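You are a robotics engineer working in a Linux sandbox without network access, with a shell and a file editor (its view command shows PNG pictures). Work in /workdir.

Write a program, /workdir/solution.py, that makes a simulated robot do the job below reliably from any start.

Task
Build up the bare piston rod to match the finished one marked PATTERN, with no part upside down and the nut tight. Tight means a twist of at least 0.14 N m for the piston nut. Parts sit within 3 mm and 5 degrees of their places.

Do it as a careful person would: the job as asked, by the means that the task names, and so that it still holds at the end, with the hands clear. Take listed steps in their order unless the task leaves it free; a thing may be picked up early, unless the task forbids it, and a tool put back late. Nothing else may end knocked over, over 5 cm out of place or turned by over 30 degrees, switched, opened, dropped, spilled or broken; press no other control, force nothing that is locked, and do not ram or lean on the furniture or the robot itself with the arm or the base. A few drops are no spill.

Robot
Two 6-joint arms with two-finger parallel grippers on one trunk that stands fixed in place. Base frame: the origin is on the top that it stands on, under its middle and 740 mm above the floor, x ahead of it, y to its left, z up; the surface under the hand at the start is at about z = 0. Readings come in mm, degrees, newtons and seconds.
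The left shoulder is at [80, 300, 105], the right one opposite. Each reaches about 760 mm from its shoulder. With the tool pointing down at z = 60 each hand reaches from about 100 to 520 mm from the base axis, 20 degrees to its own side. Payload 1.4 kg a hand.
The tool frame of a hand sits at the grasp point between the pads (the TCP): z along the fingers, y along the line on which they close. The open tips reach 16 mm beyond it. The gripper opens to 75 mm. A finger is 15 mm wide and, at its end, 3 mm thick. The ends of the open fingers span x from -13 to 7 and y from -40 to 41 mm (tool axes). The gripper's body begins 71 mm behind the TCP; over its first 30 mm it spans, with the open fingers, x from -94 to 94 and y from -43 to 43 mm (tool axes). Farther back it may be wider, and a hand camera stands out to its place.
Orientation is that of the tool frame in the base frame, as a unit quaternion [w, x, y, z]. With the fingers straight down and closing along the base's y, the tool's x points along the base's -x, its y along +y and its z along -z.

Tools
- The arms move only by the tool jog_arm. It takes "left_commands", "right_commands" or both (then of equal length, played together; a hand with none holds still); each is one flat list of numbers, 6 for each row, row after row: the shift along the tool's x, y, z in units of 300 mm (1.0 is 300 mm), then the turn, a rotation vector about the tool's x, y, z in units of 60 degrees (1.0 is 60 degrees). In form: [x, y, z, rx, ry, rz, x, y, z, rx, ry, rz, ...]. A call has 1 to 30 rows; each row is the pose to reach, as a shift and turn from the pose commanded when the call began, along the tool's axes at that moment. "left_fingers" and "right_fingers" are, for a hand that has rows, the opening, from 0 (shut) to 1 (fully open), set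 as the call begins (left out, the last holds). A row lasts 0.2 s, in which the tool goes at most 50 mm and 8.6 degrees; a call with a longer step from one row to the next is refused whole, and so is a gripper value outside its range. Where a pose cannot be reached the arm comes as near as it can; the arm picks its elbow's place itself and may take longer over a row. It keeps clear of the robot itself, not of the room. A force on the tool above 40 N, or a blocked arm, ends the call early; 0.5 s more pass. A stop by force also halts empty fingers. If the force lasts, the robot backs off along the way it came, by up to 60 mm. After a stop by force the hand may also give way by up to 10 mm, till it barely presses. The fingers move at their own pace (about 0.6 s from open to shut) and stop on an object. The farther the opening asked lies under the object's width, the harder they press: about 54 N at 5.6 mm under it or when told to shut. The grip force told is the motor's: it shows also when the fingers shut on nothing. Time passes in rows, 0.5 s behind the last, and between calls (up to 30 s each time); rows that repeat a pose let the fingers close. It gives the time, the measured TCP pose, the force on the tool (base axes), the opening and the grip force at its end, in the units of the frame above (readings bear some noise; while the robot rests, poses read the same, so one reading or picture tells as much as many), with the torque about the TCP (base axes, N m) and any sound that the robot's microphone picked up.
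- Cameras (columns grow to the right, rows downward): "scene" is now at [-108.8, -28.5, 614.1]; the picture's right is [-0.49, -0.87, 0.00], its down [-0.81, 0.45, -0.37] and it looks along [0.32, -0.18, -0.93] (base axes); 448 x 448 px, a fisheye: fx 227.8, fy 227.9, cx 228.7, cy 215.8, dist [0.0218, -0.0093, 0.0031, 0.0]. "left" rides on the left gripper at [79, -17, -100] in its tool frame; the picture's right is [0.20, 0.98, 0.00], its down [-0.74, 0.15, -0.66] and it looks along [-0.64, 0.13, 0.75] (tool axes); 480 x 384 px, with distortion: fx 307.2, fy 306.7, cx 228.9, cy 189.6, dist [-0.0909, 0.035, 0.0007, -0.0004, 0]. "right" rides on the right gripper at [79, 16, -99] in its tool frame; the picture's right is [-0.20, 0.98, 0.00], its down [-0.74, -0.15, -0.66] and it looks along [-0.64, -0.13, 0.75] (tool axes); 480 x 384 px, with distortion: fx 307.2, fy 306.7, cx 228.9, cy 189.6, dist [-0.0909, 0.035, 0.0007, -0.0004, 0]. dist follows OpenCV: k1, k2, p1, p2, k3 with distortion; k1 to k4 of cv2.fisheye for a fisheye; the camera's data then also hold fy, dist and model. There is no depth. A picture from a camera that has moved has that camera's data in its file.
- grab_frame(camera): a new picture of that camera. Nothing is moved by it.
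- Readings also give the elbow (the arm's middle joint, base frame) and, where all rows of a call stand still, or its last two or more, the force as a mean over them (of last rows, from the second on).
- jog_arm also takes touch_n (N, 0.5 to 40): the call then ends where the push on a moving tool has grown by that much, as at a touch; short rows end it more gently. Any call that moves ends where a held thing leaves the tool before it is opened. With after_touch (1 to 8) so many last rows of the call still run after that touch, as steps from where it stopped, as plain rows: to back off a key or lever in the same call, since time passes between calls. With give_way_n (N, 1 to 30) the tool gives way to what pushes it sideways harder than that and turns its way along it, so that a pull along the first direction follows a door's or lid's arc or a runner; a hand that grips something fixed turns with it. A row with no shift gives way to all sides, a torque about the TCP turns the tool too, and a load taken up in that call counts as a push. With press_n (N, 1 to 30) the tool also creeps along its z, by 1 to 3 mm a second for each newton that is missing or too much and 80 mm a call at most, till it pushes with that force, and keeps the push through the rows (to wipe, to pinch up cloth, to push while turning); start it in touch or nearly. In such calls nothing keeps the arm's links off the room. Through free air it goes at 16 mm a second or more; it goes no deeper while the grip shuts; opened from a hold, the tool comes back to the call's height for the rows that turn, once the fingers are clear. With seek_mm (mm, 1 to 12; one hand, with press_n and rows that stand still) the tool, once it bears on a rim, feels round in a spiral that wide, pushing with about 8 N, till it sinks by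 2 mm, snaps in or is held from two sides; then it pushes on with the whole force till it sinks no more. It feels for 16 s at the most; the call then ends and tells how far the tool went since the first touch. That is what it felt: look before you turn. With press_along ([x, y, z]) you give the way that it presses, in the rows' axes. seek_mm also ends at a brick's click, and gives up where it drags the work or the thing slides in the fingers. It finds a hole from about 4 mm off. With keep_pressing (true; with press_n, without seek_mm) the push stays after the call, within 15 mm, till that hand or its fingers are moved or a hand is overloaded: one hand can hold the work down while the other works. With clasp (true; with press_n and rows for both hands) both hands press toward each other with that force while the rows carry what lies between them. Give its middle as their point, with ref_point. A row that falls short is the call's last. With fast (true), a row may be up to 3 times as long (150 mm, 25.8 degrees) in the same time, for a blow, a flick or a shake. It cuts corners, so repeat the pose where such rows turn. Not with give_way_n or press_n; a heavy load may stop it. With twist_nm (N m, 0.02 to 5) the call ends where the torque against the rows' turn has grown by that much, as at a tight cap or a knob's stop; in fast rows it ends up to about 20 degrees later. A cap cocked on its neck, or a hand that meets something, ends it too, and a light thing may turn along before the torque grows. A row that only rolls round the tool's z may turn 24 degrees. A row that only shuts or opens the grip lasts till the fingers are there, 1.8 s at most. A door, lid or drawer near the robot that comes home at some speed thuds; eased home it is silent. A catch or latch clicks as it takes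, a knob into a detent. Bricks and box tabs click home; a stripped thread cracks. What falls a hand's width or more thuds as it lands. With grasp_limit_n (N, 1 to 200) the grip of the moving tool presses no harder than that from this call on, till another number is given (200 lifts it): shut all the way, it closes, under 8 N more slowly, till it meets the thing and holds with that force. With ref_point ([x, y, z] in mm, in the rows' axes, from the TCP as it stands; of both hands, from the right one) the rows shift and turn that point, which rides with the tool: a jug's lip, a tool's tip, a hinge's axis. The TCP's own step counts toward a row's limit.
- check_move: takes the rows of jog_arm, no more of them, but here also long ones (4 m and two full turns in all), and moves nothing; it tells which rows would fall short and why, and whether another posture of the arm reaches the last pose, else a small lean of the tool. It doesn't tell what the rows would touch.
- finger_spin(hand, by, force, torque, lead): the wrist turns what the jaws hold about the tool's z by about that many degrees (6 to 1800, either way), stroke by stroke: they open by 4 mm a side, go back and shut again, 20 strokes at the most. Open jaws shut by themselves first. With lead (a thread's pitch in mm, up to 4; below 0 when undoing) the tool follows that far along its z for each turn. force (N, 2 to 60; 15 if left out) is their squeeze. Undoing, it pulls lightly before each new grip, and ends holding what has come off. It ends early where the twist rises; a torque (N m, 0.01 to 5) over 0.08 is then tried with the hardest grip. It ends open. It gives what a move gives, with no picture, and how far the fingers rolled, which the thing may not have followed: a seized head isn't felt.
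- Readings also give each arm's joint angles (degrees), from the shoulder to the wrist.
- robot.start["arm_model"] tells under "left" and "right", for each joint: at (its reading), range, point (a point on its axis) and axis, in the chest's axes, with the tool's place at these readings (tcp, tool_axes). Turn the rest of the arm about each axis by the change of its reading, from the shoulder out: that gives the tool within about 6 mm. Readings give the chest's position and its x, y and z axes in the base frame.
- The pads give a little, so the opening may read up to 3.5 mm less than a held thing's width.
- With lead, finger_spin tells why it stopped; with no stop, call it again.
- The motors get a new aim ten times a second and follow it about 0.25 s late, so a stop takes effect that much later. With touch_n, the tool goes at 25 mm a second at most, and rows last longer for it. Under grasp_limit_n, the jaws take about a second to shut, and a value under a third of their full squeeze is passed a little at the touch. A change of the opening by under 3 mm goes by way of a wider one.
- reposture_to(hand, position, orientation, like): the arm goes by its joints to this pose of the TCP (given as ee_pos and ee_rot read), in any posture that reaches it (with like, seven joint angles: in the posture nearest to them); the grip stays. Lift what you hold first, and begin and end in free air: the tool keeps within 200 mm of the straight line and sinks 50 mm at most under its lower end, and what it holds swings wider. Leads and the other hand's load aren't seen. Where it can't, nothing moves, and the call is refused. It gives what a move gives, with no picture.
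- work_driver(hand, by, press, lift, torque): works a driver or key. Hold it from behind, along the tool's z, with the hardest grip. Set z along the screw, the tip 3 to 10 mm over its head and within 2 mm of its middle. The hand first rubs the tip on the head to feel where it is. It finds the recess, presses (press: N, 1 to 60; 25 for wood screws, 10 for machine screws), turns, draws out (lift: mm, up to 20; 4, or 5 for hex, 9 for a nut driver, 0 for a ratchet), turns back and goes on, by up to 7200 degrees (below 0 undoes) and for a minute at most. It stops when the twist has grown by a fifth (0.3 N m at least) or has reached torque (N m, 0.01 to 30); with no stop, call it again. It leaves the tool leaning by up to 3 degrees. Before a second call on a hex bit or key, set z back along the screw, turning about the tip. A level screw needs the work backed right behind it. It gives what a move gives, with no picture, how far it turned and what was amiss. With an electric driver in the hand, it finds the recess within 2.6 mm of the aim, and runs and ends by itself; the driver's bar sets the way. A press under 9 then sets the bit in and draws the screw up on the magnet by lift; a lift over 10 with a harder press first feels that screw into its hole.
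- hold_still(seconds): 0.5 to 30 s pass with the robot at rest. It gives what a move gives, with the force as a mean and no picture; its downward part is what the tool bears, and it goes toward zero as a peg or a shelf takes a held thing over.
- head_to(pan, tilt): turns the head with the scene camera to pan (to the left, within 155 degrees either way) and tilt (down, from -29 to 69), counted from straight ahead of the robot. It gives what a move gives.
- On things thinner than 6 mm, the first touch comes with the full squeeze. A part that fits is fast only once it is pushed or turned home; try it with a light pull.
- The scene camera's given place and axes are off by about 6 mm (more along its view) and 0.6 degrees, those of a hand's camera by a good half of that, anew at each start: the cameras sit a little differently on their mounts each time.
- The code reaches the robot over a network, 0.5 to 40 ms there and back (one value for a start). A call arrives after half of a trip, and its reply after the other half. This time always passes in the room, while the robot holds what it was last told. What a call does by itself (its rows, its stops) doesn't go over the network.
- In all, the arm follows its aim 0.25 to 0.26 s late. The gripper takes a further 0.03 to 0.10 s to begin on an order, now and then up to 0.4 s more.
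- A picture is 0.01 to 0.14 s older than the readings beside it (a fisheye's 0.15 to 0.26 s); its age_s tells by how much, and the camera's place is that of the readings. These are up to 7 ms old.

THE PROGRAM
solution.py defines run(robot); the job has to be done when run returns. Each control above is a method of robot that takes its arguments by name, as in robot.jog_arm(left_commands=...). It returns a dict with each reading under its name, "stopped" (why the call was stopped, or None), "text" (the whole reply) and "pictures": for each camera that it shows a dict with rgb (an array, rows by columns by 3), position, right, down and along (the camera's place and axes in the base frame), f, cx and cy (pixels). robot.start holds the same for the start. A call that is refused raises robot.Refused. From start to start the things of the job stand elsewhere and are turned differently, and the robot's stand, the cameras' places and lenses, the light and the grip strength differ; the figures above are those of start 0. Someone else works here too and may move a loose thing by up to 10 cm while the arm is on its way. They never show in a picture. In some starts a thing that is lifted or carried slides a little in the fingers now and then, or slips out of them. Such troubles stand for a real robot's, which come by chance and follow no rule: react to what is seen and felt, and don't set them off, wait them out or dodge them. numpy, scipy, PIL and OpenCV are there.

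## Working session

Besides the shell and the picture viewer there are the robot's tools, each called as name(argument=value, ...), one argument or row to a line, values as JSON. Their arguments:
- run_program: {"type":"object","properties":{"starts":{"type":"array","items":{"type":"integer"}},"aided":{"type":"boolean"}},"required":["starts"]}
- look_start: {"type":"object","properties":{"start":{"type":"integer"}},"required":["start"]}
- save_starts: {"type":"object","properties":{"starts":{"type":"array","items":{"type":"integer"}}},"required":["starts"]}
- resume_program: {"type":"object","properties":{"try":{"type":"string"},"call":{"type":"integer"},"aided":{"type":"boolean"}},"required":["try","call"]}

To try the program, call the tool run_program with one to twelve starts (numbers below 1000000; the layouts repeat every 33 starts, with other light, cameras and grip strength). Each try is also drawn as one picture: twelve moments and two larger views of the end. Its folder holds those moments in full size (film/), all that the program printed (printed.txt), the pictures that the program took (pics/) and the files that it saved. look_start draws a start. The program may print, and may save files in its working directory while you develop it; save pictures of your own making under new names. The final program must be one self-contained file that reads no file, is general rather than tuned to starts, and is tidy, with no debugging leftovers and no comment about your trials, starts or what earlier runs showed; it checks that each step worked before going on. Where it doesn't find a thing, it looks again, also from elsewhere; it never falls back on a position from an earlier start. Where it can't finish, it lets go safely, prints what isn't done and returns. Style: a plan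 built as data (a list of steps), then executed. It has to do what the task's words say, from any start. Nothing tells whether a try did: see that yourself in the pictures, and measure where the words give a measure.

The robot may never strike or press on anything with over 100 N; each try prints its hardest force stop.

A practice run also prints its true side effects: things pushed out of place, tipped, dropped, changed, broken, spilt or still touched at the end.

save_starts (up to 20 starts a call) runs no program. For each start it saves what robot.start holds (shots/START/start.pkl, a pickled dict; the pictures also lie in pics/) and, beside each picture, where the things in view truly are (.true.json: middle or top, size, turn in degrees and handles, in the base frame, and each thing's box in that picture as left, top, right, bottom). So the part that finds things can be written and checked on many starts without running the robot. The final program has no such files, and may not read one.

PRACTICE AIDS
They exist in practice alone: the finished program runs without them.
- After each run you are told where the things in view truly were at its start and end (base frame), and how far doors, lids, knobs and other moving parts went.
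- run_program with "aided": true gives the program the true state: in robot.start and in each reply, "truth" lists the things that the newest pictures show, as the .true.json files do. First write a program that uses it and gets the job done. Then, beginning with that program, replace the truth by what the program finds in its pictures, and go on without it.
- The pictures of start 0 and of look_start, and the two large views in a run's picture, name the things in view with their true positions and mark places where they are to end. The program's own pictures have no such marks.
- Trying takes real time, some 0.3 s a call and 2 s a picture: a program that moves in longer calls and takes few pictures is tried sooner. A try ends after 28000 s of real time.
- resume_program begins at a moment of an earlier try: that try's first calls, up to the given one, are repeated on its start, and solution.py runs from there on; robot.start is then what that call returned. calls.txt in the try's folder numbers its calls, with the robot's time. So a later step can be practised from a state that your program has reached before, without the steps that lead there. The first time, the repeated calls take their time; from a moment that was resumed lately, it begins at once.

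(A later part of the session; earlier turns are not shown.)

```bash
cd /workdir && sed -n 420,860p solution.py
```

```text
    shape.cylinder(14.8, 43.8, 51.1).cylinder(9.9, 51.1, 140).cylinder(6.5, 140, THREAD_FOOT, (False, False))
    for part in seated:
        part.added_to(shape, part.seat)
    shape.step = step / 3
    return shape.cylinder(5.6, THREAD_FOOT, ROD_TOP, (False, True), chamfer=0.5)


class TableMap:
    """A picture laid flat at some height, as colours relative to the table's wood."""

    def __init__(self, view, z, low=(-120, -660), high=(760, 600), step=2.0):
        self.low, self.step = np.array(low, float), step
        x, y = np.meshgrid(*(np.arange(a, b, step) for a, b in zip(low, high)), indexing="ij")
        pixels = view.project(np.dstack([x, y, np.full_like(x, z)]))
        self.shown = view.shows(pixels)
        r, g, b = cv2.split(np.log(sample(view.rgb, pixels).astype(np.float32) + 8))
        layers = np.dstack([(r + g + b) / 3, r - b, g - b])
        wood = self.shown & (r - b > 0.35) & (r - g > 0.1)
        typical = np.median(layers[wood], 0) if wood.any() else np.array([4.8, 0.7, 0.4])
        self.light = layers[..., 0] - typical[0]
        self.grey = np.clip(1 - layers[..., 1] / typical[1], -1, 1) * self.shown
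        self.yellow = np.clip((layers[..., 2] - typical[2] - 0.2) / 0.3, 0, 1) * self.shown

    def mean(self, layer, region, size):
        """The mean of a layer around each cell, over the offsets where region(x, y) holds."""
        offsets = np.arange(-round(size / self.step), round(size / self.step) + 1) * self.step
        kernel = region(*np.meshgrid(offsets, offsets, indexing="ij")).astype(np.float32)
        return cv2.filter2D(layer.astype(np.float32), -1, kernel / kernel.sum())

    def roundness(self, layers, radius, order=1):
        """How well a circle around each cell follows a rise outward in the layers (order 2: a rise or a fall)."""
        offsets = np.arange(-round((radius + 4) / self.step), round((radius + 4) / self.step) + 1) * self.step
        spoke = offsets[:, None] + 1j * offsets
        kernel = np.exp(-((abs(spoke) - radius) / 1.5) ** 2)
        kernel = kernel / kernel.sum() * np.exp(1j * order * np.angle(spoke))
        slopes = [np.gradient(cv2.GaussianBlur(np.float32(layer), (0, 0), 0.7), self.step) for layer in layers]
        slopes = np.array([(gx + 1j * gy) ** order for gx, gy in slopes])
        votes = slopes.sum(0) / (abs(slopes).sum(0) + (0.02 if order == 1 else 0.015 ** 2)) * self.shown
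        return sum(cv2.filter2D(np.float32(f(votes)), -1, np.float32(f(kernel))) for f in (np.real, np.imag)).clip(0)

    def peak(self, score):
        cell = np.unravel_index(score.argmax(), score.shape)
        return float(score[cell]), self.low + self.step * np.array(cell)


def patch(yaw, x0, x1, half_width):
    c, s = np.cos(np.radians(yaw)), np.sin(np.radians(yaw))
    return lambda x, y: (c * x + s * y >= x0) & (c * x + s * y <= x1) & (np.abs(c * y - s * x) <= half_width)


def find_stands(view):
    """Rough poses of the bare stand and of the one with the yellow PATTERN sign."""
    floor, raised = TableMap(view, 10, step=3.0), TableMap(view, 26, step=3.0)
    grey = np.clip(floor.grey, 0, 0.7) / 0.7
    bare, marked = [], []
    for yaw in range(-84, 90, 6):
        plate, core, rim = patch(yaw, -37, 37, 47), patch(yaw, -26, 40, 26), patch(yaw, -54, 54, 64)
        margin = patch(yaw, -43, 43, 53)
        inside = floor.mean(grey * (floor.light < 0.1), lambda x, y: plate(x, y) & ~core(x, y), 70)
        outside = floor.mean(grey, lambda x, y: rim(x, y) & ~margin(x, y), 90)
        clevis = raised.mean(raised.yellow, patch(yaw, -22, 22, 20), 35)
        sign = raised.mean(raised.yellow, patch(yaw, -58, -36, 46), 80)
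        bare.append((*floor.peak((inside - outside) * np.minimum(clevis / 0.15, 1) - sign), yaw))
        marked.append((*floor.peak(sign * np.minimum(inside / 0.2, 1) + 0.3 * (inside - outside)), yaw))
    found = [max(candidates, key=lambda c: c[0]) for candidates in (bare, marked)]
    if min(score for score, _, _ in found) < 0.45:
        raise Trouble("the two stands are not both in view")
    return [shift(*place) @ turn("z", yaw) for _, place, yaw in found]


# ------------------------------------------------------------------- the parts

def on_end(pose):
    return abs(pose[2, 2]) > 0.7


def upside_down(pose):
    return pose[2, 2] < -0.7


class Part:
    """A part with a bore. Its frame lies in its middle, with z up as it sits on the rod."""

    def __init__(self, name, steps, bore, mouth, foot, pinch, flats=False, lines=(), chamfer=0.4):
        """`steps` are (radius, height) from below; `foot` is the height of its lower face on the rod."""
        self.name, self.flats, self.pinch, self.chamfer = name, flats, pinch, chamfer
        self.height = sum(height for _, height in steps)
        self.radius = max(radius for radius, _ in steps)
        self.width = 2 * steps[-1][0] * (np.cos(np.pi / 6) if flats else 1)
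        self.hole = (bore + mouth) / 2
        self.seat = foot + self.height / 2
        self.ledge = SHOULDER if bore > 10 else THREAD_FOOT if bore > 6.5 else ROD_TOP
        levels = np.cumsum([0] + [height for _, height in steps]) - self.height / 2
        self.steps = [(radius, z0, z1) for (radius, _), z0, z1 in zip(steps, levels, levels[1:])]
        self.shape = self.added_to(Shape(1.2 if flats else 2), 0).bored(bore, mouth, self.height / 2)
        for radius, z in lines:
            self.shape.circle(radius, z)
        self.spins = turn("z", [0, 20, -20] if flats else [0])
        self.on_end = [shift(z=self.height / 2) @ turn("x", flip) for flip in (0, 180)[:len(steps)]]
        tilted = turn("y", 90 + np.degrees(np.arctan2(steps[0][0] - steps[-1][0], steps[-1][1])))
        self.on_side = shift(z=-apply(tilted, [self.width / 2, 0, self.height / 2])[2]) @ tilted @ turn("z", 30 * flats)

    def added_to(self, shape, z):
        for index, (radius, z0, z1) in enumerate(self.steps):
            if self.flats:
                shape.prism(polygon(radius - self.chamfer, 6), z + z0, z + z1)
            else:
                shape.cylinder(radius, z + z0, z + z1, (index == 0, True), chamfer=self.chamfer)
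        return shape

    def table_under(self, pose):
        """The table's height, as it follows from the pose in which the part is seen."""
        return pose[2, 3] - (self.on_end[0] if on_end(pose) else self.on_side)[2, 3]

    def block(self, pose):
        lean = np.hypot(*pose[:2, 2])
        half = lean * self.height / 2 * (lean > 0.3)
        along = shift(*pose[:3, 3]) @ turn("z", heading(pose[:, [2]]))
        return block(along, half=(half, 0), radius=self.radius, z=(0, 2 * pose[2, 3]))

    def balls(self):
        """Balls that cover the part, in its own frame."""
        size = min(6.0, self.height / 2)
        rim = polygon(self.radius - size * 0.8, 4 + int(self.radius / 4))
        return np.array([(x, y, z, size * 1.2) for x, y in rim for z in {size - self.height / 2, self.height / 2 - size}])


GLAND = Part("gland", [(27, 14), (23, 22)], 10.2, 11.6, foot=52, pinch=(15, 3), lines=[(14, -18), (23, 4.6), (23, 8.7)])
TUBE = Part("stop tube", [(17, 30)], 10.4, 10.4, foot=88, pinch=(6.5, 2), chamfer=0)
PISTON = Part("piston", [(23, 26)], 6.8, 8.0, foot=142, pinch=(7, 2), lines=[(23.3, z) for z in (-9, -6, -3, 3, 6, 9)])
RING = Part("cushion ring", [(13, 12)], 6.8, 7.4, foot=168, pinch=(5, 10))
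NUT = Part("nut", [(10.95, 18)], 6.0, 6.7, foot=180, pinch=(6, 7), flats=True)
PARTS = (GLAND, TUBE, PISTON, RING, NUT)


def sightings(view):
    """Where a picture seems to show parts standing on the table: (score, part, top's middle), best first."""
    corners = view.at_height(np.array([[0, 0], [0, 1], [1, 0], [1, 1]]) * view.size, 0)[:, :2]
    low, high = np.array([(-120, -720), (680, 520)])
    if not view.fisheye:
        low, high = np.maximum(low, corners.min(0) - 40), np.minimum(high, corners.max(0) + 40)
    found = []
    for part in PARTS if np.all(high - low > 80) else ():
        table = TableMap(view, part.height, low, high)
        radius = part.radius * (0.94 if part.flats else 1)
        hole = table.roundness([table.light], part.hole + 1.5 * (part is GLAND))
        if part is RING:
            face = table.mean(table.grey * (table.light < 0.3), lambda x, y: np.abs(np.hypot(x, y) - 10) < 2, radius)
            score = np.cbrt(table.roundness([table.light, table.grey], radius, 2) * hole ** 2) * np.clip(1.5 - face / 0.3, 0, 1)
        else:
            score = np.sqrt(np.max([table.roundness([-table.grey], r) for r in {radius, part.width / 2}], 0) * hole)
        for cell in np.argwhere((score == cv2.dilate(score, np.ones((11, 11)))) & (score > 0.42)):
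            found.append((float(score[tuple(cell)]), part, np.r_[table.low + table.step * cell, part.height]))
    return sorted(found, key=lambda sighting: -sighting[0])


def fit_on_table(view, part, starts):
    return max((fit_edges([view], part.shape, start, (5, 5, 2, 0.4, 0.4, 15), (3, 2, 1.5, 1.5)) for start in starts),
               key=lambda fit: fit.quality)


def standing(view, part, top):
    """The best fit of a part that stands on the table with its top about there."""
    return fit_on_table(view, part, [shift(*top[:2]) @ stance @ spin for stance in part.on_end for spin in part.spins])


def slid_to_edges(view, part, pose, reach):
    """A pose on the table, shifted so that the part's outline lies best on the picture's edges; with the score."""
    offset, score = best_shift(view, *outline_in(view, part.shape, pose)[1:], reach)
    return score, shift(*view.at_height(view.project(pose[:3, 3]) + offset, pose[2, 3])[0] - pose[:3, 3]) @ pose


def refit(view, part, pose):
    """The best fit of a part near this pose. As a hand's camera has it, the table may lie some mm higher or lower."""
    level = shift(z=-part.table_under(pose)) @ pose
    yaws = (0,) if on_end(pose) and not part.flats else (0, 12, -12)
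    return fit_on_table(view, part, [slid_to_edges(view, part, shift(z=z) @ about(level[:3, 3], turn("z", yaw)) @ level, 32)[1]
                                     for z in (0, -4, 4, 8) for yaw in yaws])


def paleness(view, part, pose):
    """How much greyer the top of a lying part is than the table around it; the brass ring is not."""
    ridge = apply(pose, np.outer(np.linspace(-0.3, 0.3, 7) * part.height, UP)) + pose[2, 3] * UP
    around = pose[:3, 3] * [1, 1, 0] + np.c_[polygon(1.5 * part.radius + 10, 16), np.zeros(16)]
    top, table = (np.log(sample(view.rgb, view.project(points)[None])[0] + 8.0) for points in (ridge, around))
    if part is RING or on_end(pose) or top.mean() < np.median(table) - 0.6:
        return 0.0
    return np.median(table @ [1, 0, -1]) - np.mean(top @ [1, 0, -1])


def find_tumbled(view, part, allowed):
    """A part's pose, on its side or on end, anywhere in the picture where allowed(point) holds; or None."""
    pixels = np.array(list(itertools.product(*(np.arange(45, size - 30, 65) for size in view.size))))
    stances = [turn("z", yaw) @ part.on_side for yaw in range(0, 180 * len(part.on_end), 12)]
    stances += [stance @ spin for stance in part.on_end for spin in part.spins]
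    candidates = [slid_to_edges(view, part, shift(*spot[:2]) @ stance, 36)
                  for spot in view.at_height(pixels[view.shows(pixels)], part.radius)
                  if np.linalg.norm(spot - view.pose[:3, 3]) < 360 for stance in stances]
    poses = (pose for _, pose in sorted(candidates, key=lambda candidate: -candidate[0]) if allowed(pose[:3, 3]))
    fits = [fit_on_table(view, part, [pose]) for pose in itertools.islice(poses, 20)]
    fits += [refit(view, part, fit.pose) for fit in sorted(fits, key=lambda fit: -fit.support)[:3]]
    fits = [fit for fit in fits if fit.seen > 0.8 and fit.quality > 0.45 and allowed(fit.pose[:3, 3])
            and max(closure(view, part.shape, fit.pose), paleness(view, part, fit.pose)) > 0.3]
    return max(fits, key=lambda fit: fit.support).pose if fits else None


# ---------------------------------------------------------------- kinematics

UPPER_ARM, FOREARM, WRIST, ELBOW_BEND = 264.0, 252.2, 74.0, 13.77
WRIST_TO_TCP = (44.0, 0.0, 166.4)
FULL_OPENING = 75.0
FINGER_HULL = np.array([(1, 0, 18), (-6, 0, 18), (1, 3, 18), (-6, 3, 18), (5, 25, -52), (7, 25, -64), (7, 0, -60),
                        (-95, 0, -70), (-95, 15, -70)], float)
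RACK_HULL = np.array(list(itertools.product((-100, 9), (-65, 65), (-70, -85))), float)
BASE_RANGE, LEAST_ELBOW, LEAST_REACH = (-80.0, 95.0), 30.0, 50.0
UPPER_BALLS, LINK_BALLS, BULKY_BALLS = 5, 16, 60
SOFTNESS = np.array([0, 0.02, 0.02, 0.2, 0.42, 1.07])


def link_frames(sign, q):
    """Upper arm, forearm, wrist and tool for joint angles (..., 6); sign is 1 on the left."""
    q = np.moveaxis(np.asarray(q, float), -1, 0)
    upper = shift(60, 300 * sign, 105) @ turn("z", -sign * q[0]) @ shift(x=20) @ turn("y", q[1])
    fore = upper @ shift(z=UPPER_ARM) @ turn("y", q[2] - ELBOW_BEND)
    wrist = fore @ shift(z=FOREARM) @ turn("y", q[3] + ELBOW_BEND) @ shift(z=WRIST)
    tool = wrist @ turn("x", -sign * (q[4] - 90)) @ turn("z", -sign * q[5]) @ shift(*WRIST_TO_TCP)
    return upper, fore, wrist, tool


def joint_angles(sign, T):
    """The inverse of link_frames' tool pose; NaN where it is too far."""
    w = T[..., :3, 3] - T[..., :3, :3] @ WRIST_TO_TCP - [60, 300 * sign, 105]
    base = np.arctan2(w[..., 1], w[..., 0])
    R = turn("z", -np.degrees(base)) @ T
    lean = (np.arctan2(R[..., 0, 2], R[..., 2, 2]) + 0.8) % (2 * np.pi) - 0.8
    out = np.hypot(w[..., 0], w[..., 1]) - 20 - WRIST * np.sin(lean)
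    high = w[..., 2] - WRIST * np.cos(lean)
    cos = (out ** 2 + high ** 2 - UPPER_ARM ** 2 - FOREARM ** 2) / (2 * UPPER_ARM * FOREARM)
    bend = np.arccos(np.where(np.abs(cos) < 1, cos, np.nan))
    shoulder = np.arctan2(out, high) - np.arctan2(FOREARM * np.sin(bend), UPPER_ARM + FOREARM * np.cos(bend))
    q = np.stack([-sign * base, shoulder, bend, lean - shoulder - bend,
                  sign * np.arcsin(np.clip(R[..., 1, 2], -1, 1)), -sign * np.arctan2(R[..., 1, 0], R[..., 1, 1])], -1)
    return np.degrees(q) + [0, 0, ELBOW_BEND, -ELBOW_BEND, 90, 0]


def wrist_reach(q):
    """How far the wrist stands out from the axis of the first joint."""
    slopes = np.radians(np.cumsum(q[..., 1:4], -1) - [0, ELBOW_BEND, 0])
    return 20 + np.sin(slopes) @ [UPPER_ARM, FOREARM, WRIST]


def sag(sign, q):
    """The degrees by which the hand's weight bends each joint."""
    heights = (link_frames(sign, q[..., None, :] + np.eye(7, 6))[3] @ [-26, -2 * sign, -94, 1])[..., 2]
    return SOFTNESS * (heights[..., 6:] - heights[..., :6])


def hand_balls(sign, gap):
    """Balls (x, y, z, radius) that cover a hand, in its tool frame; those of the fingers' ends come last."""
    balls = [(x, y, -77, 14) for x in (-7, -27, -47, -67, -87) for y in (-44, -22, 0, 22, 44)]
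    balls += [(-44, 0, z, 32) for z in (-105, -140, -175)] + [(-90, 0, -97, 16)]
    balls += [(x, -sign * x / 5, -124 + x / 10, 9) for x in (0, 20, 40, 60)] + [(83, -17 * sign, -111, 21)]
    finger = [(-64, 8, -52, 11), (-44, 7, -40, 11), (-26, 8, -40, 12), (-6, 9, -42, 13), (-22, 4, -20, 10),
              (-5, 5, -22, 11), (-6, 3, -6, 9), (-2, 2, 4, 6), (0, 1, 12, 4)]
    return np.array(balls + [(x, s * (gap / 2 + y), z, r) for x, y, z, r in finger for s in (-1, 1)], float)


def arm_balls(sign, q, gap, load=()):
    """Centres (..., n, 3) and radii of the balls on an arm; those of the upper arm first, those of the hand last."""
    upper = [(0, 0, z, 40) for z in (50, 100, 150, 200)] + [(0, 0, UPPER_ARM, 58)]
    fore = [(x, 0, z, 38) for x in (-53, 0) for z in (60, 110, 160)] + [(x, 0, 205, 38) for x in (-35, 0)] + [(0, 0, FOREARM, 42)]
    wrist = [(-72, 0, 5, 42), (-30, 0, -35, 36)]
    hand = np.vstack([hand_balls(sign, gap), np.reshape(load, (-1, 4))])
    groups = [np.array(g, float) for g in (upper, fore, wrist, hand)]
    centres = [g[:, :3] @ np.swapaxes(T[..., :3, :3], -1, -2) + T[..., None, :3, 3]
               for g, T in zip(groups, link_frames(sign, q))]
    return np.concatenate(centres, -2), np.concatenate([g[:, 3] for g in groups])


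# ------------------------------------------------------------ room and motion

MM_PER_DEGREE = np.array([6.5, 6.5, 5.0, 4.0, 3.0, 2.0])
ROW_UNITS = np.array([300, 300, 300, 60, 60, 60])
TRANSIT_MARGIN = 28.0


def block(pose, x=0.0, half=(0, 0), radius=0.0, z=(0, 0)):
    """An upright obstacle: a rectangle, `x` ahead of `pose`, widened by `radius`."""
    return [*apply(pose, [x, 0, 0])[:2], np.radians(heading(pose)), *half, radius, *z]


ARM_BASES = [base for y in (300, -300) for base in (block(shift(60, y), half=(39, 111), z=(0, 62)),
                                                    block(shift(54, y), radius=63, z=(0, 138)))]


def distances(blocks, centres, radii):
    """From each ball (..., n) to each block (last axis)."""
    x, y, yaw, hx, hy, radius, z0, z1 = np.transpose(blocks)
    dx, dy, z = centres[..., :1] - x, centres[..., 1:2] - y, centres[..., 2:]
    u, v = np.abs(dx * np.cos(yaw) + dy * np.sin(yaw)) - hx, np.abs(dy * np.cos(yaw) - dx * np.sin(yaw)) - hy
    flat = np.hypot(u.clip(0), v.clip(0)) + np.maximum(u, v).clip(None, 0) - radius
    high = np.maximum(z0 - z, z - z1)
    return np.hypot(flat.clip(0), high.clip(0)) + np.maximum(flat, high).clip(None, 0) - radii[:, None]


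def ball_gap(centres, radii, others, other_radii):
    apart = np.sqrt(np.maximum((centres ** 2).sum(-1)[..., None] + (others ** 2).sum(-1)[..., None, :]
                               - 2 * centres @ np.swapaxes(others, -1, -2), 0))
    return (apart - radii[:, None] - other_radii).min((-1, -2))


class Room:
    """What is known of the table: the two stands, the loose parts and those on the rod."""

    def __init__(self, stand, pattern):
        self.stand, self.pattern = stand, pattern
        self.loose, self.last_seen = {}, {}
        self.seated = []
        self.maybe_on_rod = None

    def blocks(self, without=()):
        """The obstacles; "clutter" is the layer over the table in which an unseen part may lie."""
        stand, pattern, post = self.stand, self.pattern, np.eye(4)
        found = [block(stand, half=(40, 50), z=(0, 10)), block(stand, half=(24, 20), z=(0, 44)),
                 block(pattern, -6, (46, 52), z=(0, 36)), block(pattern, radius=27, z=(0, 90)),
                 block(pattern, radius=23, z=(0, 169)), block(pattern, radius=13, z=(0, 197)),
                 block(pattern, 455, (300, 900), z=(0, 80)), block(pattern, 540, (300, 900), z=(0, 260)),
                 block(post, radius=45, z=(0, 720)), block(post, half=(30, 30), z=(0, 45)), block(post, radius=50, z=(0, 14))]
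        if "table" not in without:
            found.append(block(post, half=(2000, 2000), z=(-500, 0 if "clutter" in without else 36)))
        if "rod" not in without:
            found += [block(stand, radius=10, z=(0, SHOULDER)), block(stand, radius=7, z=(0, ROD_TOP))]
            found += [block(stand, radius=p.radius, z=(p.seat - p.height / 2, p.seat + p.height / 2)) for p in self.seated]
        return np.array(found + ARM_BASES + [p.block(pose) for p, pose in self.loose.items() if p not in without])

    def free_around(self, points, without=()):
        """The distance from points to the nearest thing on the table."""
        return distances(self.blocks(("table", *without)), np.reshape(points, (-1, 3)), np.zeros(1)).min(1)

    def in_sight(self, eyes, targets, without=()):
        """Whether the lines from eyes to targets are free, but for things that stand at the target."""
        eyes, targets = np.broadcast_arrays(np.atleast_2d(eyes), targets)
        blocks = self.blocks(("table", *without))
        room = distances(blocks, np.linspace(eyes, 0.1 * eyes + 0.9 * targets, 30), np.zeros(1)).min(0)
        return np.all((room > 8) | (np.linalg.norm(blocks[:, :2] - targets[:, None, :2], axis=2) < 10), 1)

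    def forget(self, part):
        if part in self.loose:
            self.last_seen[part] = self.loose.pop(part)[:3, 3]


class Arm:
    """One arm: what its readings truly mean, where it can go, and how it gets there."""

    def __init__(self, rig, side):
        self.rig, self.side = rig, side
        self.sign = 1 if side == "left" else -1
        self.limits = np.delete(rig.robot.start["arm_model"][side]["range"], 2, 0).T
        self.limits[:, 0], self.limits[0, 2] = BASE_RANGE, LEAST_ELBOW
        self.given_mount = inv(self.read_pose) @ View(rig.robot.start["pictures"][side]).given_pose
        self.mount, self.offsets = self.given_mount, np.zeros(6)
        self.rest = shift(230, self.sign * 420, 250) @ aim(self.sign * 35, 35)
        self.part, self.width, self.held, self.stance = None, 0.0, np.eye(4), np.eye(4)
        self.shunned = []

    def reading(self, name):
        return self.rig.state[f"{self.side}_{name}"]

    @property
    def other(self):
        return self.rig.arms[SIDES[1 - SIDES.index(self.side)]]

    @property
    def gap(self):
        return self.reading("finger_gap")

    @property
    def lost_grip(self):
        return self.gap < self.width - 5

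    @property
    def read_pose(self):
        T = shift(*self.reading("ee_pos"))
        T[:3, :3] = Rotation.from_quat(np.roll(self.reading("ee_rot"), -1)).as_matrix()
        return T

    @property
    def read_joints(self):
        return np.delete(self.reading("joint angles"), 2)

    @property
    def joints(self):
        return self.read_joints + self.offsets + sag(self.sign, self.read_joints)

    @property
    def pose(self):
        return self.tool_at(self.joints) @ inv(self.tool_at(self.read_joints)) @ self.read_pose

    @property
    def load(self):
        """The held part's balls in the tool frame."""
        if self.part is None:
            return ()
        balls = self.part.balls()
        return np.c_[apply(self.held, balls[:, :3]), balls[:, 3]]

    def tool_at(self, q):
        return link_frames(self.sign, q)[3]

    def joints_for(self, poses):
        return joint_angles(self.sign, poses)

    def slack(self, q):
        """Degrees left before a joint stop or a posture that was not reached; negative where out of reach."""
        least = np.minimum(q - self.offsets - self.limits[0], self.limits[1] + self.offsets - q).min(-1)
        least = np.minimum(least, (wrist_reach(q) - LEAST_REACH) / 4)
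        for posture in self.shunned:
            least = np.minimum(least, 3 * (np.linalg.norm(q - posture, axis=-1) - 12))
        return np.nan_to_num(least, nan=-90)

    def clearance(self, q, gap=None, without=(), loaded=True, other=None):
        """The least distance between this arm, at joint angles (n, 6), and anything else."""
        q, gap = np.nan_to_num(q), self.gap if gap is None else gap
        centres, radii = arm_balls(self.sign, q, gap, self.load if loaded else ())
        as_read, sizes = arm_balls(self.sign, q - self.offsets, gap)    # the robot keeps off its bases by its readings
        least = distances(self.rig.room.blocks(without), centres[:, UPPER_BALLS:], radii[UPPER_BALLS:]).min((1, 2))
        least = np.minimum(least, distances(ARM_BASES, as_read[:, LINK_BALLS:], sizes[LINK_BALLS:]).min((1, 2)) - 2)
        least = np.minimum(least, (centres[..., 2] - radii)[:, UPPER_BALLS:BULKY_BALLS].min(1))
        least = np.minimum(least, ball_gap(centres[:, LINK_BALLS:], radii[LINK_BALLS:], centres[:, :4], radii[:4]) + 5)
        if "other arm" not in without:
            arm = self.other
            balls = arm_balls(arm.sign, arm.joints, arm.gap, arm.load) if other is None else arm_balls(arm.sign, other, 75)
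            least = np.minimum(least, ball_gap(centres, radii, *balls))
        return least

    def comfort(self, ways, gap, without=(), margin=3.0):
        """Rates ways (n, steps, 4, 4) by their joint slack and clearance, the other arm resting; negative: no go."""
        q = self.joints_for(ways)
        slack = np.where(np.abs(np.diff(q, axis=1)).max((1, 2), initial=0) < 100, self.slack(q).min(1), -90)
        rating = np.minimum(slack - 1.5, 0)
        free = np.flatnonzero(slack > 1.5)
```

```bash
cd /workdir && sed -n 860,1240p solution.py
```

```text
        free = np.flatnonzero(slack > 1.5)
        if len(free):
            room = self.clearance(q[free].reshape(-1, 6), gap, without, False, self.joints_for_rest_of_other())
            room = room.reshape(len(free), -1).min(1) - margin
            rating[free] = np.where(room > 0, 2 / (1 / np.minimum(slack[free] - 1.5, 15) + 1 / room.clip(1e-6, 20)), room)
        return rating

    def joints_for_rest_of_other(self):
        return self.other.joints_for(self.other.rest)

    def route(self, goal):
        """Joint angles to pass on the way to `goal`: the shortest way that keeps well clear."""
        start, rng = self.joints, self.rig.rng
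        floor = min(*self.clearance(np.array([start, goal])), 12.0) - 2
        for count in (130, 260, 400):
            along = rng.random((4 * count, 1)).clip(0.25, 0.75) * 2 - 0.5
            scatter = rng.normal(size=(4 * count, 6)) * rng.uniform(10, 1.3 * count, (4 * count, 1)) / MM_PER_DEGREE
            nodes = start + along * (goal - start) + scatter
            nodes = nodes[self.slack(nodes) > 3]
            room = self.clearance(nodes)
            nodes = nodes[room > floor + 4][np.argsort(-np.minimum(room[room > floor + 4], TRANSIT_MARGIN), kind="stable")]
            way = self.way_through(np.vstack([start, goal, rng.permutation(nodes[:2 * count])[:count]]), floor)
            if way is not None:
                return way
        raise NoWay(f"the {self.side} arm finds no clear way")

    def way_through(self, nodes, floor):
        """The cheapest way from the first node to the second; legs are tested only when they come in question."""
        lengths = np.linalg.norm((nodes[:, None] - nodes) * MM_PER_DEGREE, axis=2)
        costs, tested, best = lengths + 40, set(), (1e6, None)
        for _ in range(250):
            total, before = dijkstra(costs, indices=0, return_predecessors=True)
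            if total[1] * 1.05 > best[0]:
                break
            way = [1]
            while way[0] != 0:
                way.insert(0, before[way[0]])
            for i, j in set(zip(way, way[1:])) - tested:
                leg = np.linspace(nodes[i], nodes[j], 3 + int(lengths[i, j] / 14))
                room = self.clearance(leg)
                pinch = np.mean((1 - room / TRANSIT_MARGIN).clip(0) ** 2)
                barred = room.min() < floor or wrist_reach(leg).min() < min(*wrist_reach(leg[[0, -1]]), LEAST_REACH)
                costs[i, j] = costs[j, i] = costs[i, j] + 12 * pinch * lengths[i, j] + 1e7 * barred
                tested |= {(i, j), (j, i)}
            best = min(best, (costs[way[:-1], way[1:]].sum(), nodes[way[1:]]), key=lambda option: option[0])
        return best[1]

    def jog(self, poses, **options):
        """Run through true poses, one for each row; gives the reason if the robot stopped early."""
        q = self.joints_for(np.asarray(poses))
        if np.isnan(q).any():
            raise Trouble(f"the {self.side} hand cannot reach that far")
        read = self.tool_at(q - self.offsets - sag(self.sign, q - self.offsets))
        while len(read):
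            read = np.concatenate([line_of(self.read_pose, read[0], 16), read[1:]])
            if self.send(to_vector(inv(self.read_pose) @ read[:30]) / ROW_UNITS, **options):
                break
            read = read[30:]
        return self.rig.state["stopped"]

    def send(self, rows, **options):
        return self.rig.call("jog_arm", **{f"{self.side}_commands": np.ravel(rows).tolist()}, **options)["stopped"]

    def glide(self, pose, step=8.0):
        """Go to a pose in a straight line."""
        stopped = self.jog(line_of(self.pose, pose, step))
        if stopped:
            raise Trouble(f"the {self.side} arm was stopped: {stopped}")

    def settle(self, pose, within=0.8, tries=5):
        """Go to a pose and take out what the soft joints leave over."""
        for _ in range(tries):
            self.glide(pose)
            if self.miss(pose) < within or np.linalg.norm(self.reading("force")) > 15:
                break
        self.expect(pose, 4)

    def miss(self, pose):
        return np.linalg.norm(to_vector(inv(pose) @ self.pose).reshape(2, 3), axis=1).max()

    def expect(self, pose, within):
        if self.miss(pose) > within:
            self.shunned = self.shunned[-2:] + [self.joints_for(pose)]
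            raise Trouble(f"the {self.side} hand fell short by {self.miss(pose):.0f} mm")

    def press_down(self, force, **options):
        """Press straight down, then ease off so that the arm does not spring."""
        down = (-self.pose[2, :3]).tolist()
        self.send(np.zeros((5, 6)), press_n=force, press_along=down, **options)
        self.send(np.zeros((8, 6)), press_n=1, press_along=down)

    def withdraw(self):
        """Leave a tight place by the straight way that gains the most room."""
        pose, best = self.pose, (self.clearance(self.joints[None])[0], None)
        if best[0] > 15:
            return
        for direction in unit([UP, UP - pose[:3, 2], -pose[:3, 2]]):
            way = shift(*np.outer(direction, np.arange(0, 181, 6))) @ pose
            q = self.joints_for(way)
            room = np.minimum(self.clearance(q), TRANSIT_MARGIN)
            room[np.maximum.accumulate((room < np.maximum.accumulate(room) - 4) | (self.slack(q) < -1))] = -99
            if room.max() > best[0] + 4:
                best = room.max(), way[room.argmax()]
        if best[1] is not None:
            self.glide(best[1], 6)

    def travel(self, pose, fingers=None):
        """Go to a pose by a clear way."""
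        goal = self.joints_for(pose)
        if self.slack(goal) < 0:
            raise NoWay(f"the {self.side} hand cannot reach that pose")
        if fingers is not None and abs(fingers - self.gap) > 3:
            self.set_fingers(fingers)
        pace = 42.0 if self.part is None else 30.0
        way, here = [], self.joints
        for there in self.route(goal):
            fine = self.tool_at(np.linspace(here, there, 21))
            steps = to_vector(inv(fine[:-1]) @ fine[1:])
            size = 20 * max(np.linalg.norm(steps[:, :3], axis=1).max() / pace, np.linalg.norm(steps[:, 3:], axis=1).max() / 7)
            speeds = np.ones(int(size) + 2)
            speeds[[0, -1]] = 0.5
            way += [here + (there - here) * share for share in np.cumsum(speeds) / speeds.sum()]
            here = there
        stopped = self.jog(self.tool_at(np.array(way)))
        if stopped:
            raise Trouble(f"the {self.side} arm was stopped on its way: {stopped}")
        self.expect(pose, 25)

    def park(self):
        if np.abs(to_vector(inv(self.rest) @ self.pose)).max() > 20:
            self.travel(self.rest)

    def set_fingers(self, opening, squeeze=200):
        self.send(np.zeros((1, 6)), grasp_limit_n=squeeze, **{f"{self.side}_fingers": float(opening / FULL_OPENING)})

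    def look(self):
        view = View(self.rig.picture(self.side), self.pose @ self.mount)
        hand = Shape(1)
        for body in [FINGER_HULL * [1, s, 1] + [0, s * self.gap / 2, 0] for s in (-1, 1)] + [RACK_HULL]:
            view.cover(body, self.pose, 7)
            hand.hull(body)
        view.screens.append((hand, self.pose))
        self.rig.eyes.append(view.pose[:3, 3])
        return view

    def viewpoints(self, target, distance, elevation, without=()):
        """Poses, with their joint angles, from which the camera sees the target within these ranges."""
        rng, n = self.rig.rng, 3000
        poses = aim(rng.uniform(-180, 180, n), rng.uniform(-45, 60, n)) @ turn("z", rng.uniform(-25, 25, n))
        cameras = poses @ self.mount
        sight = unit(cameras[:, :3, 2] - 0.25 * cameras[:, :3, 1])
        eyes = target - sight * rng.uniform(*distance, (n, 1))
        poses[:, :3, 3] = eyes - cameras[:, :3, 3]
        q = self.joints_for(poses)
        steep = np.degrees(np.arcsin(-sight[:, 2]))
        good = np.flatnonzero((self.slack(q) > 5) & (steep > elevation[0]) & (steep < elevation[1]))[:400]
        if len(good):
            good = good[(self.clearance(q[good], FULL_OPENING, other=self.joints_for_rest_of_other()) > 35)
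                        & self.rig.room.in_sight(eyes[good], target, without)]
        return poses[good], q[good]


class Rig:
    """The robot with its latest readings."""

    def __init__(self, robot):
        self.robot, self.state = robot, robot.start
        self.arms = {side: Arm(self, side) for side in SIDES}
        self.rng = np.random.default_rng(0)
        self.room = self.calibration = None
        self.eyes = []

    def call(self, control, **arguments):
        try:
            self.state = getattr(self.robot, control)(**arguments)
        except self.robot.Refused as refusal:
            raise Trouble(f"the robot refused a move: {refusal}") from refusal
        return self.state

    def holder(self, part):
        return next((arm for arm in self.arms.values() if arm.part is part), None)

    def picture(self, camera):
        return self.robot.grab_frame(camera=camera)["pictures"][camera]


# ---------------------------------------------------- calibration and searching

STAND = stand_shape(3)


class Calibration:
    """The stand's place and each arm's joint offsets and camera mount that best explain all sights of the stand."""
    SPREAD = np.r_[20, 20, 3, np.tile([1.5, 0.7, 0.7, 2, 2, 3, 3, 3, 3, 0.4, 0.4, 0.4], 2)]
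    FLOOR = np.diag(np.array([0.5, 0.5, 0.5, 0.1, 0.1, 0.1]) ** 2)

    def __init__(self, rig):
        self.rig, self.rough = rig, rig.room.stand
        self.values = np.zeros(len(self.SPREAD))
        self.sights = {arm: [] for arm in rig.arms.values()}

    def unpack(self, values):
        stand = self.rough @ shift(*values[:2]) @ turn("z", values[2])
        return stand, [(arm, own[:6], arm.given_mount @ to_pose(own[6:]))
                       for arm, own in zip(self.sights, values[3:].reshape(2, 12))]

    def misfit(self, values):
        stand, arms = self.unpack(values)
        terms = [values / self.SPREAD]
        for arm, offsets, mount in arms:
            if self.sights[arm]:
                q, rounding, seen, weight = map(np.array, zip(*self.sights[arm]))
                off = to_vector(inv(arm.tool_at(q + offsets) @ rounding @ mount @ seen) @ stand)
                terms.append((weight @ off[..., None]).ravel())
        return np.concatenate(terms)

    def add(self, arm, view, fit):
        self.sights[arm].append((arm.joints - arm.offsets, inv(arm.tool_at(arm.read_joints)) @ arm.read_pose,
                                 inv(view.pose) @ fit.pose, np.linalg.cholesky(inv(fit.covariance + self.FLOOR)).T))
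        self.values = least_squares(self.misfit, self.values, loss="soft_l1", f_scale=3).x
        self.rig.room.stand, arms = self.unpack(self.values)
        for arm, offsets, mount in arms:
            arm.offsets, arm.mount = offsets, mount


def look_over_table(rig, pan=0.0):
    if abs(rig.state["head pan, tilt"][0] - pan) + abs(rig.state["head pan, tilt"][1] - 62) > 2:
        rig.call("head_to", pan=pan, tilt=62)
    return View(rig.picture("scene"))


def find_the_stands(rig):
    for pan in (0, -30, 30):
        view = look_over_table(rig, pan)
        try:
            stand, pattern = find_stands(view)
        except Trouble:
            continue
        stand = fit_edges([view], stand_shape(4), stand, (10, 10, 0.1, 0.1, 0.1, 6), (2, 1.5, 1.5)).pose
        rig.room = Room(shift(*stand[:2, 3]) @ turn("z", heading(stand)), pattern)
        rig.calibration = Calibration(rig)
        return
    raise Trouble("the rod and the PATTERN are not both in view")


def calibrate(rig, side, count=7):
    """Look at the stand from postures that differ as much as they can."""
    arm = rig.arms[side]
    arm.other.park()
    sights = rig.calibration.sights[arm]
    poses, joints = arm.viewpoints(rig.room.stand[:3, 3] + 70 * UP, (200, 300), (25, 90))
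    apart = 1000 - np.linalg.norm(joints - arm.joints, axis=1)
    for _ in range(min(2 * count, len(poses))):
        choice = apart.argmax()
        apart = np.minimum(apart, np.linalg.norm((joints - joints[choice]) * [1, 1, 1, 1, 1, 0.5], axis=1))
        try:
            arm.travel(poses[choice], FULL_OPENING)
        except NoWay:
            continue
        view = arm.look()
        start = search(view, STAND, rig.room.stand, 55, (-6, -3, 0, 3, 6), (-15, 0, 15))
        fit = fit_edges([view], STAND, start, (30, 30, 30, 8, 8, 8), (5, 4, 3, 2, 1.5, 1.5))
        if fit.quality > 0.55:
            rig.calibration.add(arm, view, fit)
        if len(sights) >= count:
            return
    raise Trouble(f"the {arm.side} camera does not see the stand well")


def view_of(rig, target, distance, elevation, without=()):
    """A free hand's picture of a point, from about this elevation and from a new side; None if no hand gets there."""
    options = []
    for arm in rig.arms.values():
        if arm.part is None:
            poses, joints = arm.viewpoints(target, distance, (0.6 * elevation, 1.5 * elevation), without)
            eyes = (poses @ arm.mount)[:, :3, 3]
            steep = np.degrees(np.arcsin(unit(eyes - target)[:, 2]))
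            costs = np.linalg.norm((joints - arm.joints) * MM_PER_DEGREE, axis=1)
            costs += 12 * abs(steep - elevation) - arm.sign * target[1]
            costs += sum(6 * (100 - np.linalg.norm(eyes - eye, axis=1)).clip(0) for eye in rig.eyes[-3:])
            options += [(costs[i], arm, poses[i]) for i in np.argsort(costs)[:2]]
    for _, arm, pose in sorted(options, key=lambda option: option[0]):
        try:
            arm.other.park()
            arm.travel(pose, FULL_OPENING)
        except NoWay:
            continue
        return arm.look()
    return None


def well_seen(room, view, points, radius, without=()):
    """Whether things of this radius at these places on the table would show whole, near and from above."""
    points, eye = np.reshape(points, (-1, 3)), view.pose[:3, 3]
    around = points[:, None] + np.c_[polygon(radius, 8), np.zeros(8)]
    return ((np.linalg.norm(eye - points, axis=1) < 340) & (unit(eye - points)[:, 2] > 0.6)
            & view.shows(view.project(around)).all(1) & room.in_sight(eye, points, without))


def notice(rig, view, wanted=()):
    """Note the loose parts that a hand's picture shows, and forget those that have gone; wanted ones may lie on their side."""
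    def may_lie_at(point):
        if part in room.loose and np.linalg.norm(point - room.loose[part][:3, 3]) < 30:
            return True
        return (room.free_around(point * [1, 1, 0], (part,))[0] > part.height / 3
                and well_seen(room, view, point, 0.7 * part.radius, (part,))[0])

    room, rated, found = rig.room, [], {}
    for score, part, top in sightings(view):
        if score > 0.6 and part not in room.seated and well_seen(room, view, top, 1, PARTS)[0]:
            fit = standing(view, part, top)
            rated.append((score * fit.quality * (fit.seen > 0.8), part, fit.pose))
    for merit, part, pose in sorted(rated, key=lambda rating: -rating[0]):
        if merit > 0.36 and part not in found and all(np.linalg.norm((pose - other)[:2, 3]) > 20 for other in found.values()):
            found[part] = pose
    for part, pose in room.loose.items():
        if part not in found and view.shows(view.project(pose[:3, 3])):
            fit = refit(view, part, pose)
            if fit.quality > (0.48 if on_end(pose) else 0.55) and fit.seen > 0.7:
                found[part] = fit.pose
    room.loose.update(found)
    for part in [part for part in PARTS if part not in found]:
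        due = part in room.loose and well_seen(room, view, room.loose[part][:3, 3], part.radius + 8, (part,))[0]
        pose = find_tumbled(view, part, may_lie_at) if due or part in wanted else None
        if pose is not None:
            found[part] = room.loose[part] = pose
        elif due:
            room.forget(part)
    return found


def hints(rig, missing):
    """Places where the head's camera shows something like a missing part, the likeliest first."""
    for arm in rig.arms.values():
        arm.park()
    view, room = look_over_table(rig), rig.room
    for arm in rig.arms.values():
        centres, radii = arm_balls(arm.sign, arm.joints, arm.gap)
        view.cover_balls(centres, 0.7 * radii)
    places = []
    for score, _, top in sorted(sightings(view), key=lambda s: -s[0] - 0.15 * (s[1] in missing)):
        known = places + [pose[:3, 3] for pose in room.loose.values()]
        if score > 0.5 and room.free_around(top, PARTS)[0] > 0 and all(np.linalg.norm((top - place)[:2]) > 30 for place in known):
            places.append(top)
    return places[:len(missing) + 2]


def find_parts(rig, wanted=PARTS):
    """Look where the head's camera hints, then all over the table in widening circles, till these parts are found."""
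    room = rig.room

    def missing():
        return [part for part in wanted if part not in room.loose]

    if not missing():
        return
    unseen = np.array(list(itertools.product(range(-40, 641, 40), range(-640, 641, 40), [15.0])))
    unseen = unseen[(room.free_around(unseen) > 10) & (np.hypot(unseen[:, 0] - 60, np.abs(unseen[:, 1]) - 300) < 620)]
    places = hints(rig, missing())
    while missing() and len(unseen):
        if places:
            place = places.pop(0)
        else:
            nearest = np.linalg.norm(unseen - room.last_seen.get(missing()[0], room.stand[:3, 3]), axis=1).argmin()
            apart = np.linalg.norm(unseen - unseen[nearest], axis=1)
            place, unseen = unseen[apart < 100].mean(0), unseen[apart > 45]
        view = view_of(rig, np.r_[place[:2], 15], (200, 260), 82, PARTS)
        if view:
            notice(rig, view, [part for part in missing() if part in room.last_seen or not places])
            unseen = unseen[~well_seen(room, view, unseen, 35)]
        places = [place for place in places if room.free_around(place)[0] > 0]
    if missing():
        raise Lost("not found: " + ", ".join(part.name for part in missing()))


# ------------------------------------------------------------- handling parts

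LIFT = 70.0
WAY_UP = np.linspace(0, LIFT, 5)
FLANGE_PINCH = (-11, 3)
TAKERS_GRIP = (-50, (12, 3))            # pitch and pinch with which the gland is taken over
```

```bash
cd /workdir && cp solution.py dev/final_v3.py && rm -rf dev/src_v7 && cp -r src dev/src_v7 && md5sum solution.py
```

```text
7cf4a84e4d6b8133db9e0518e7299f55  solution.py
```

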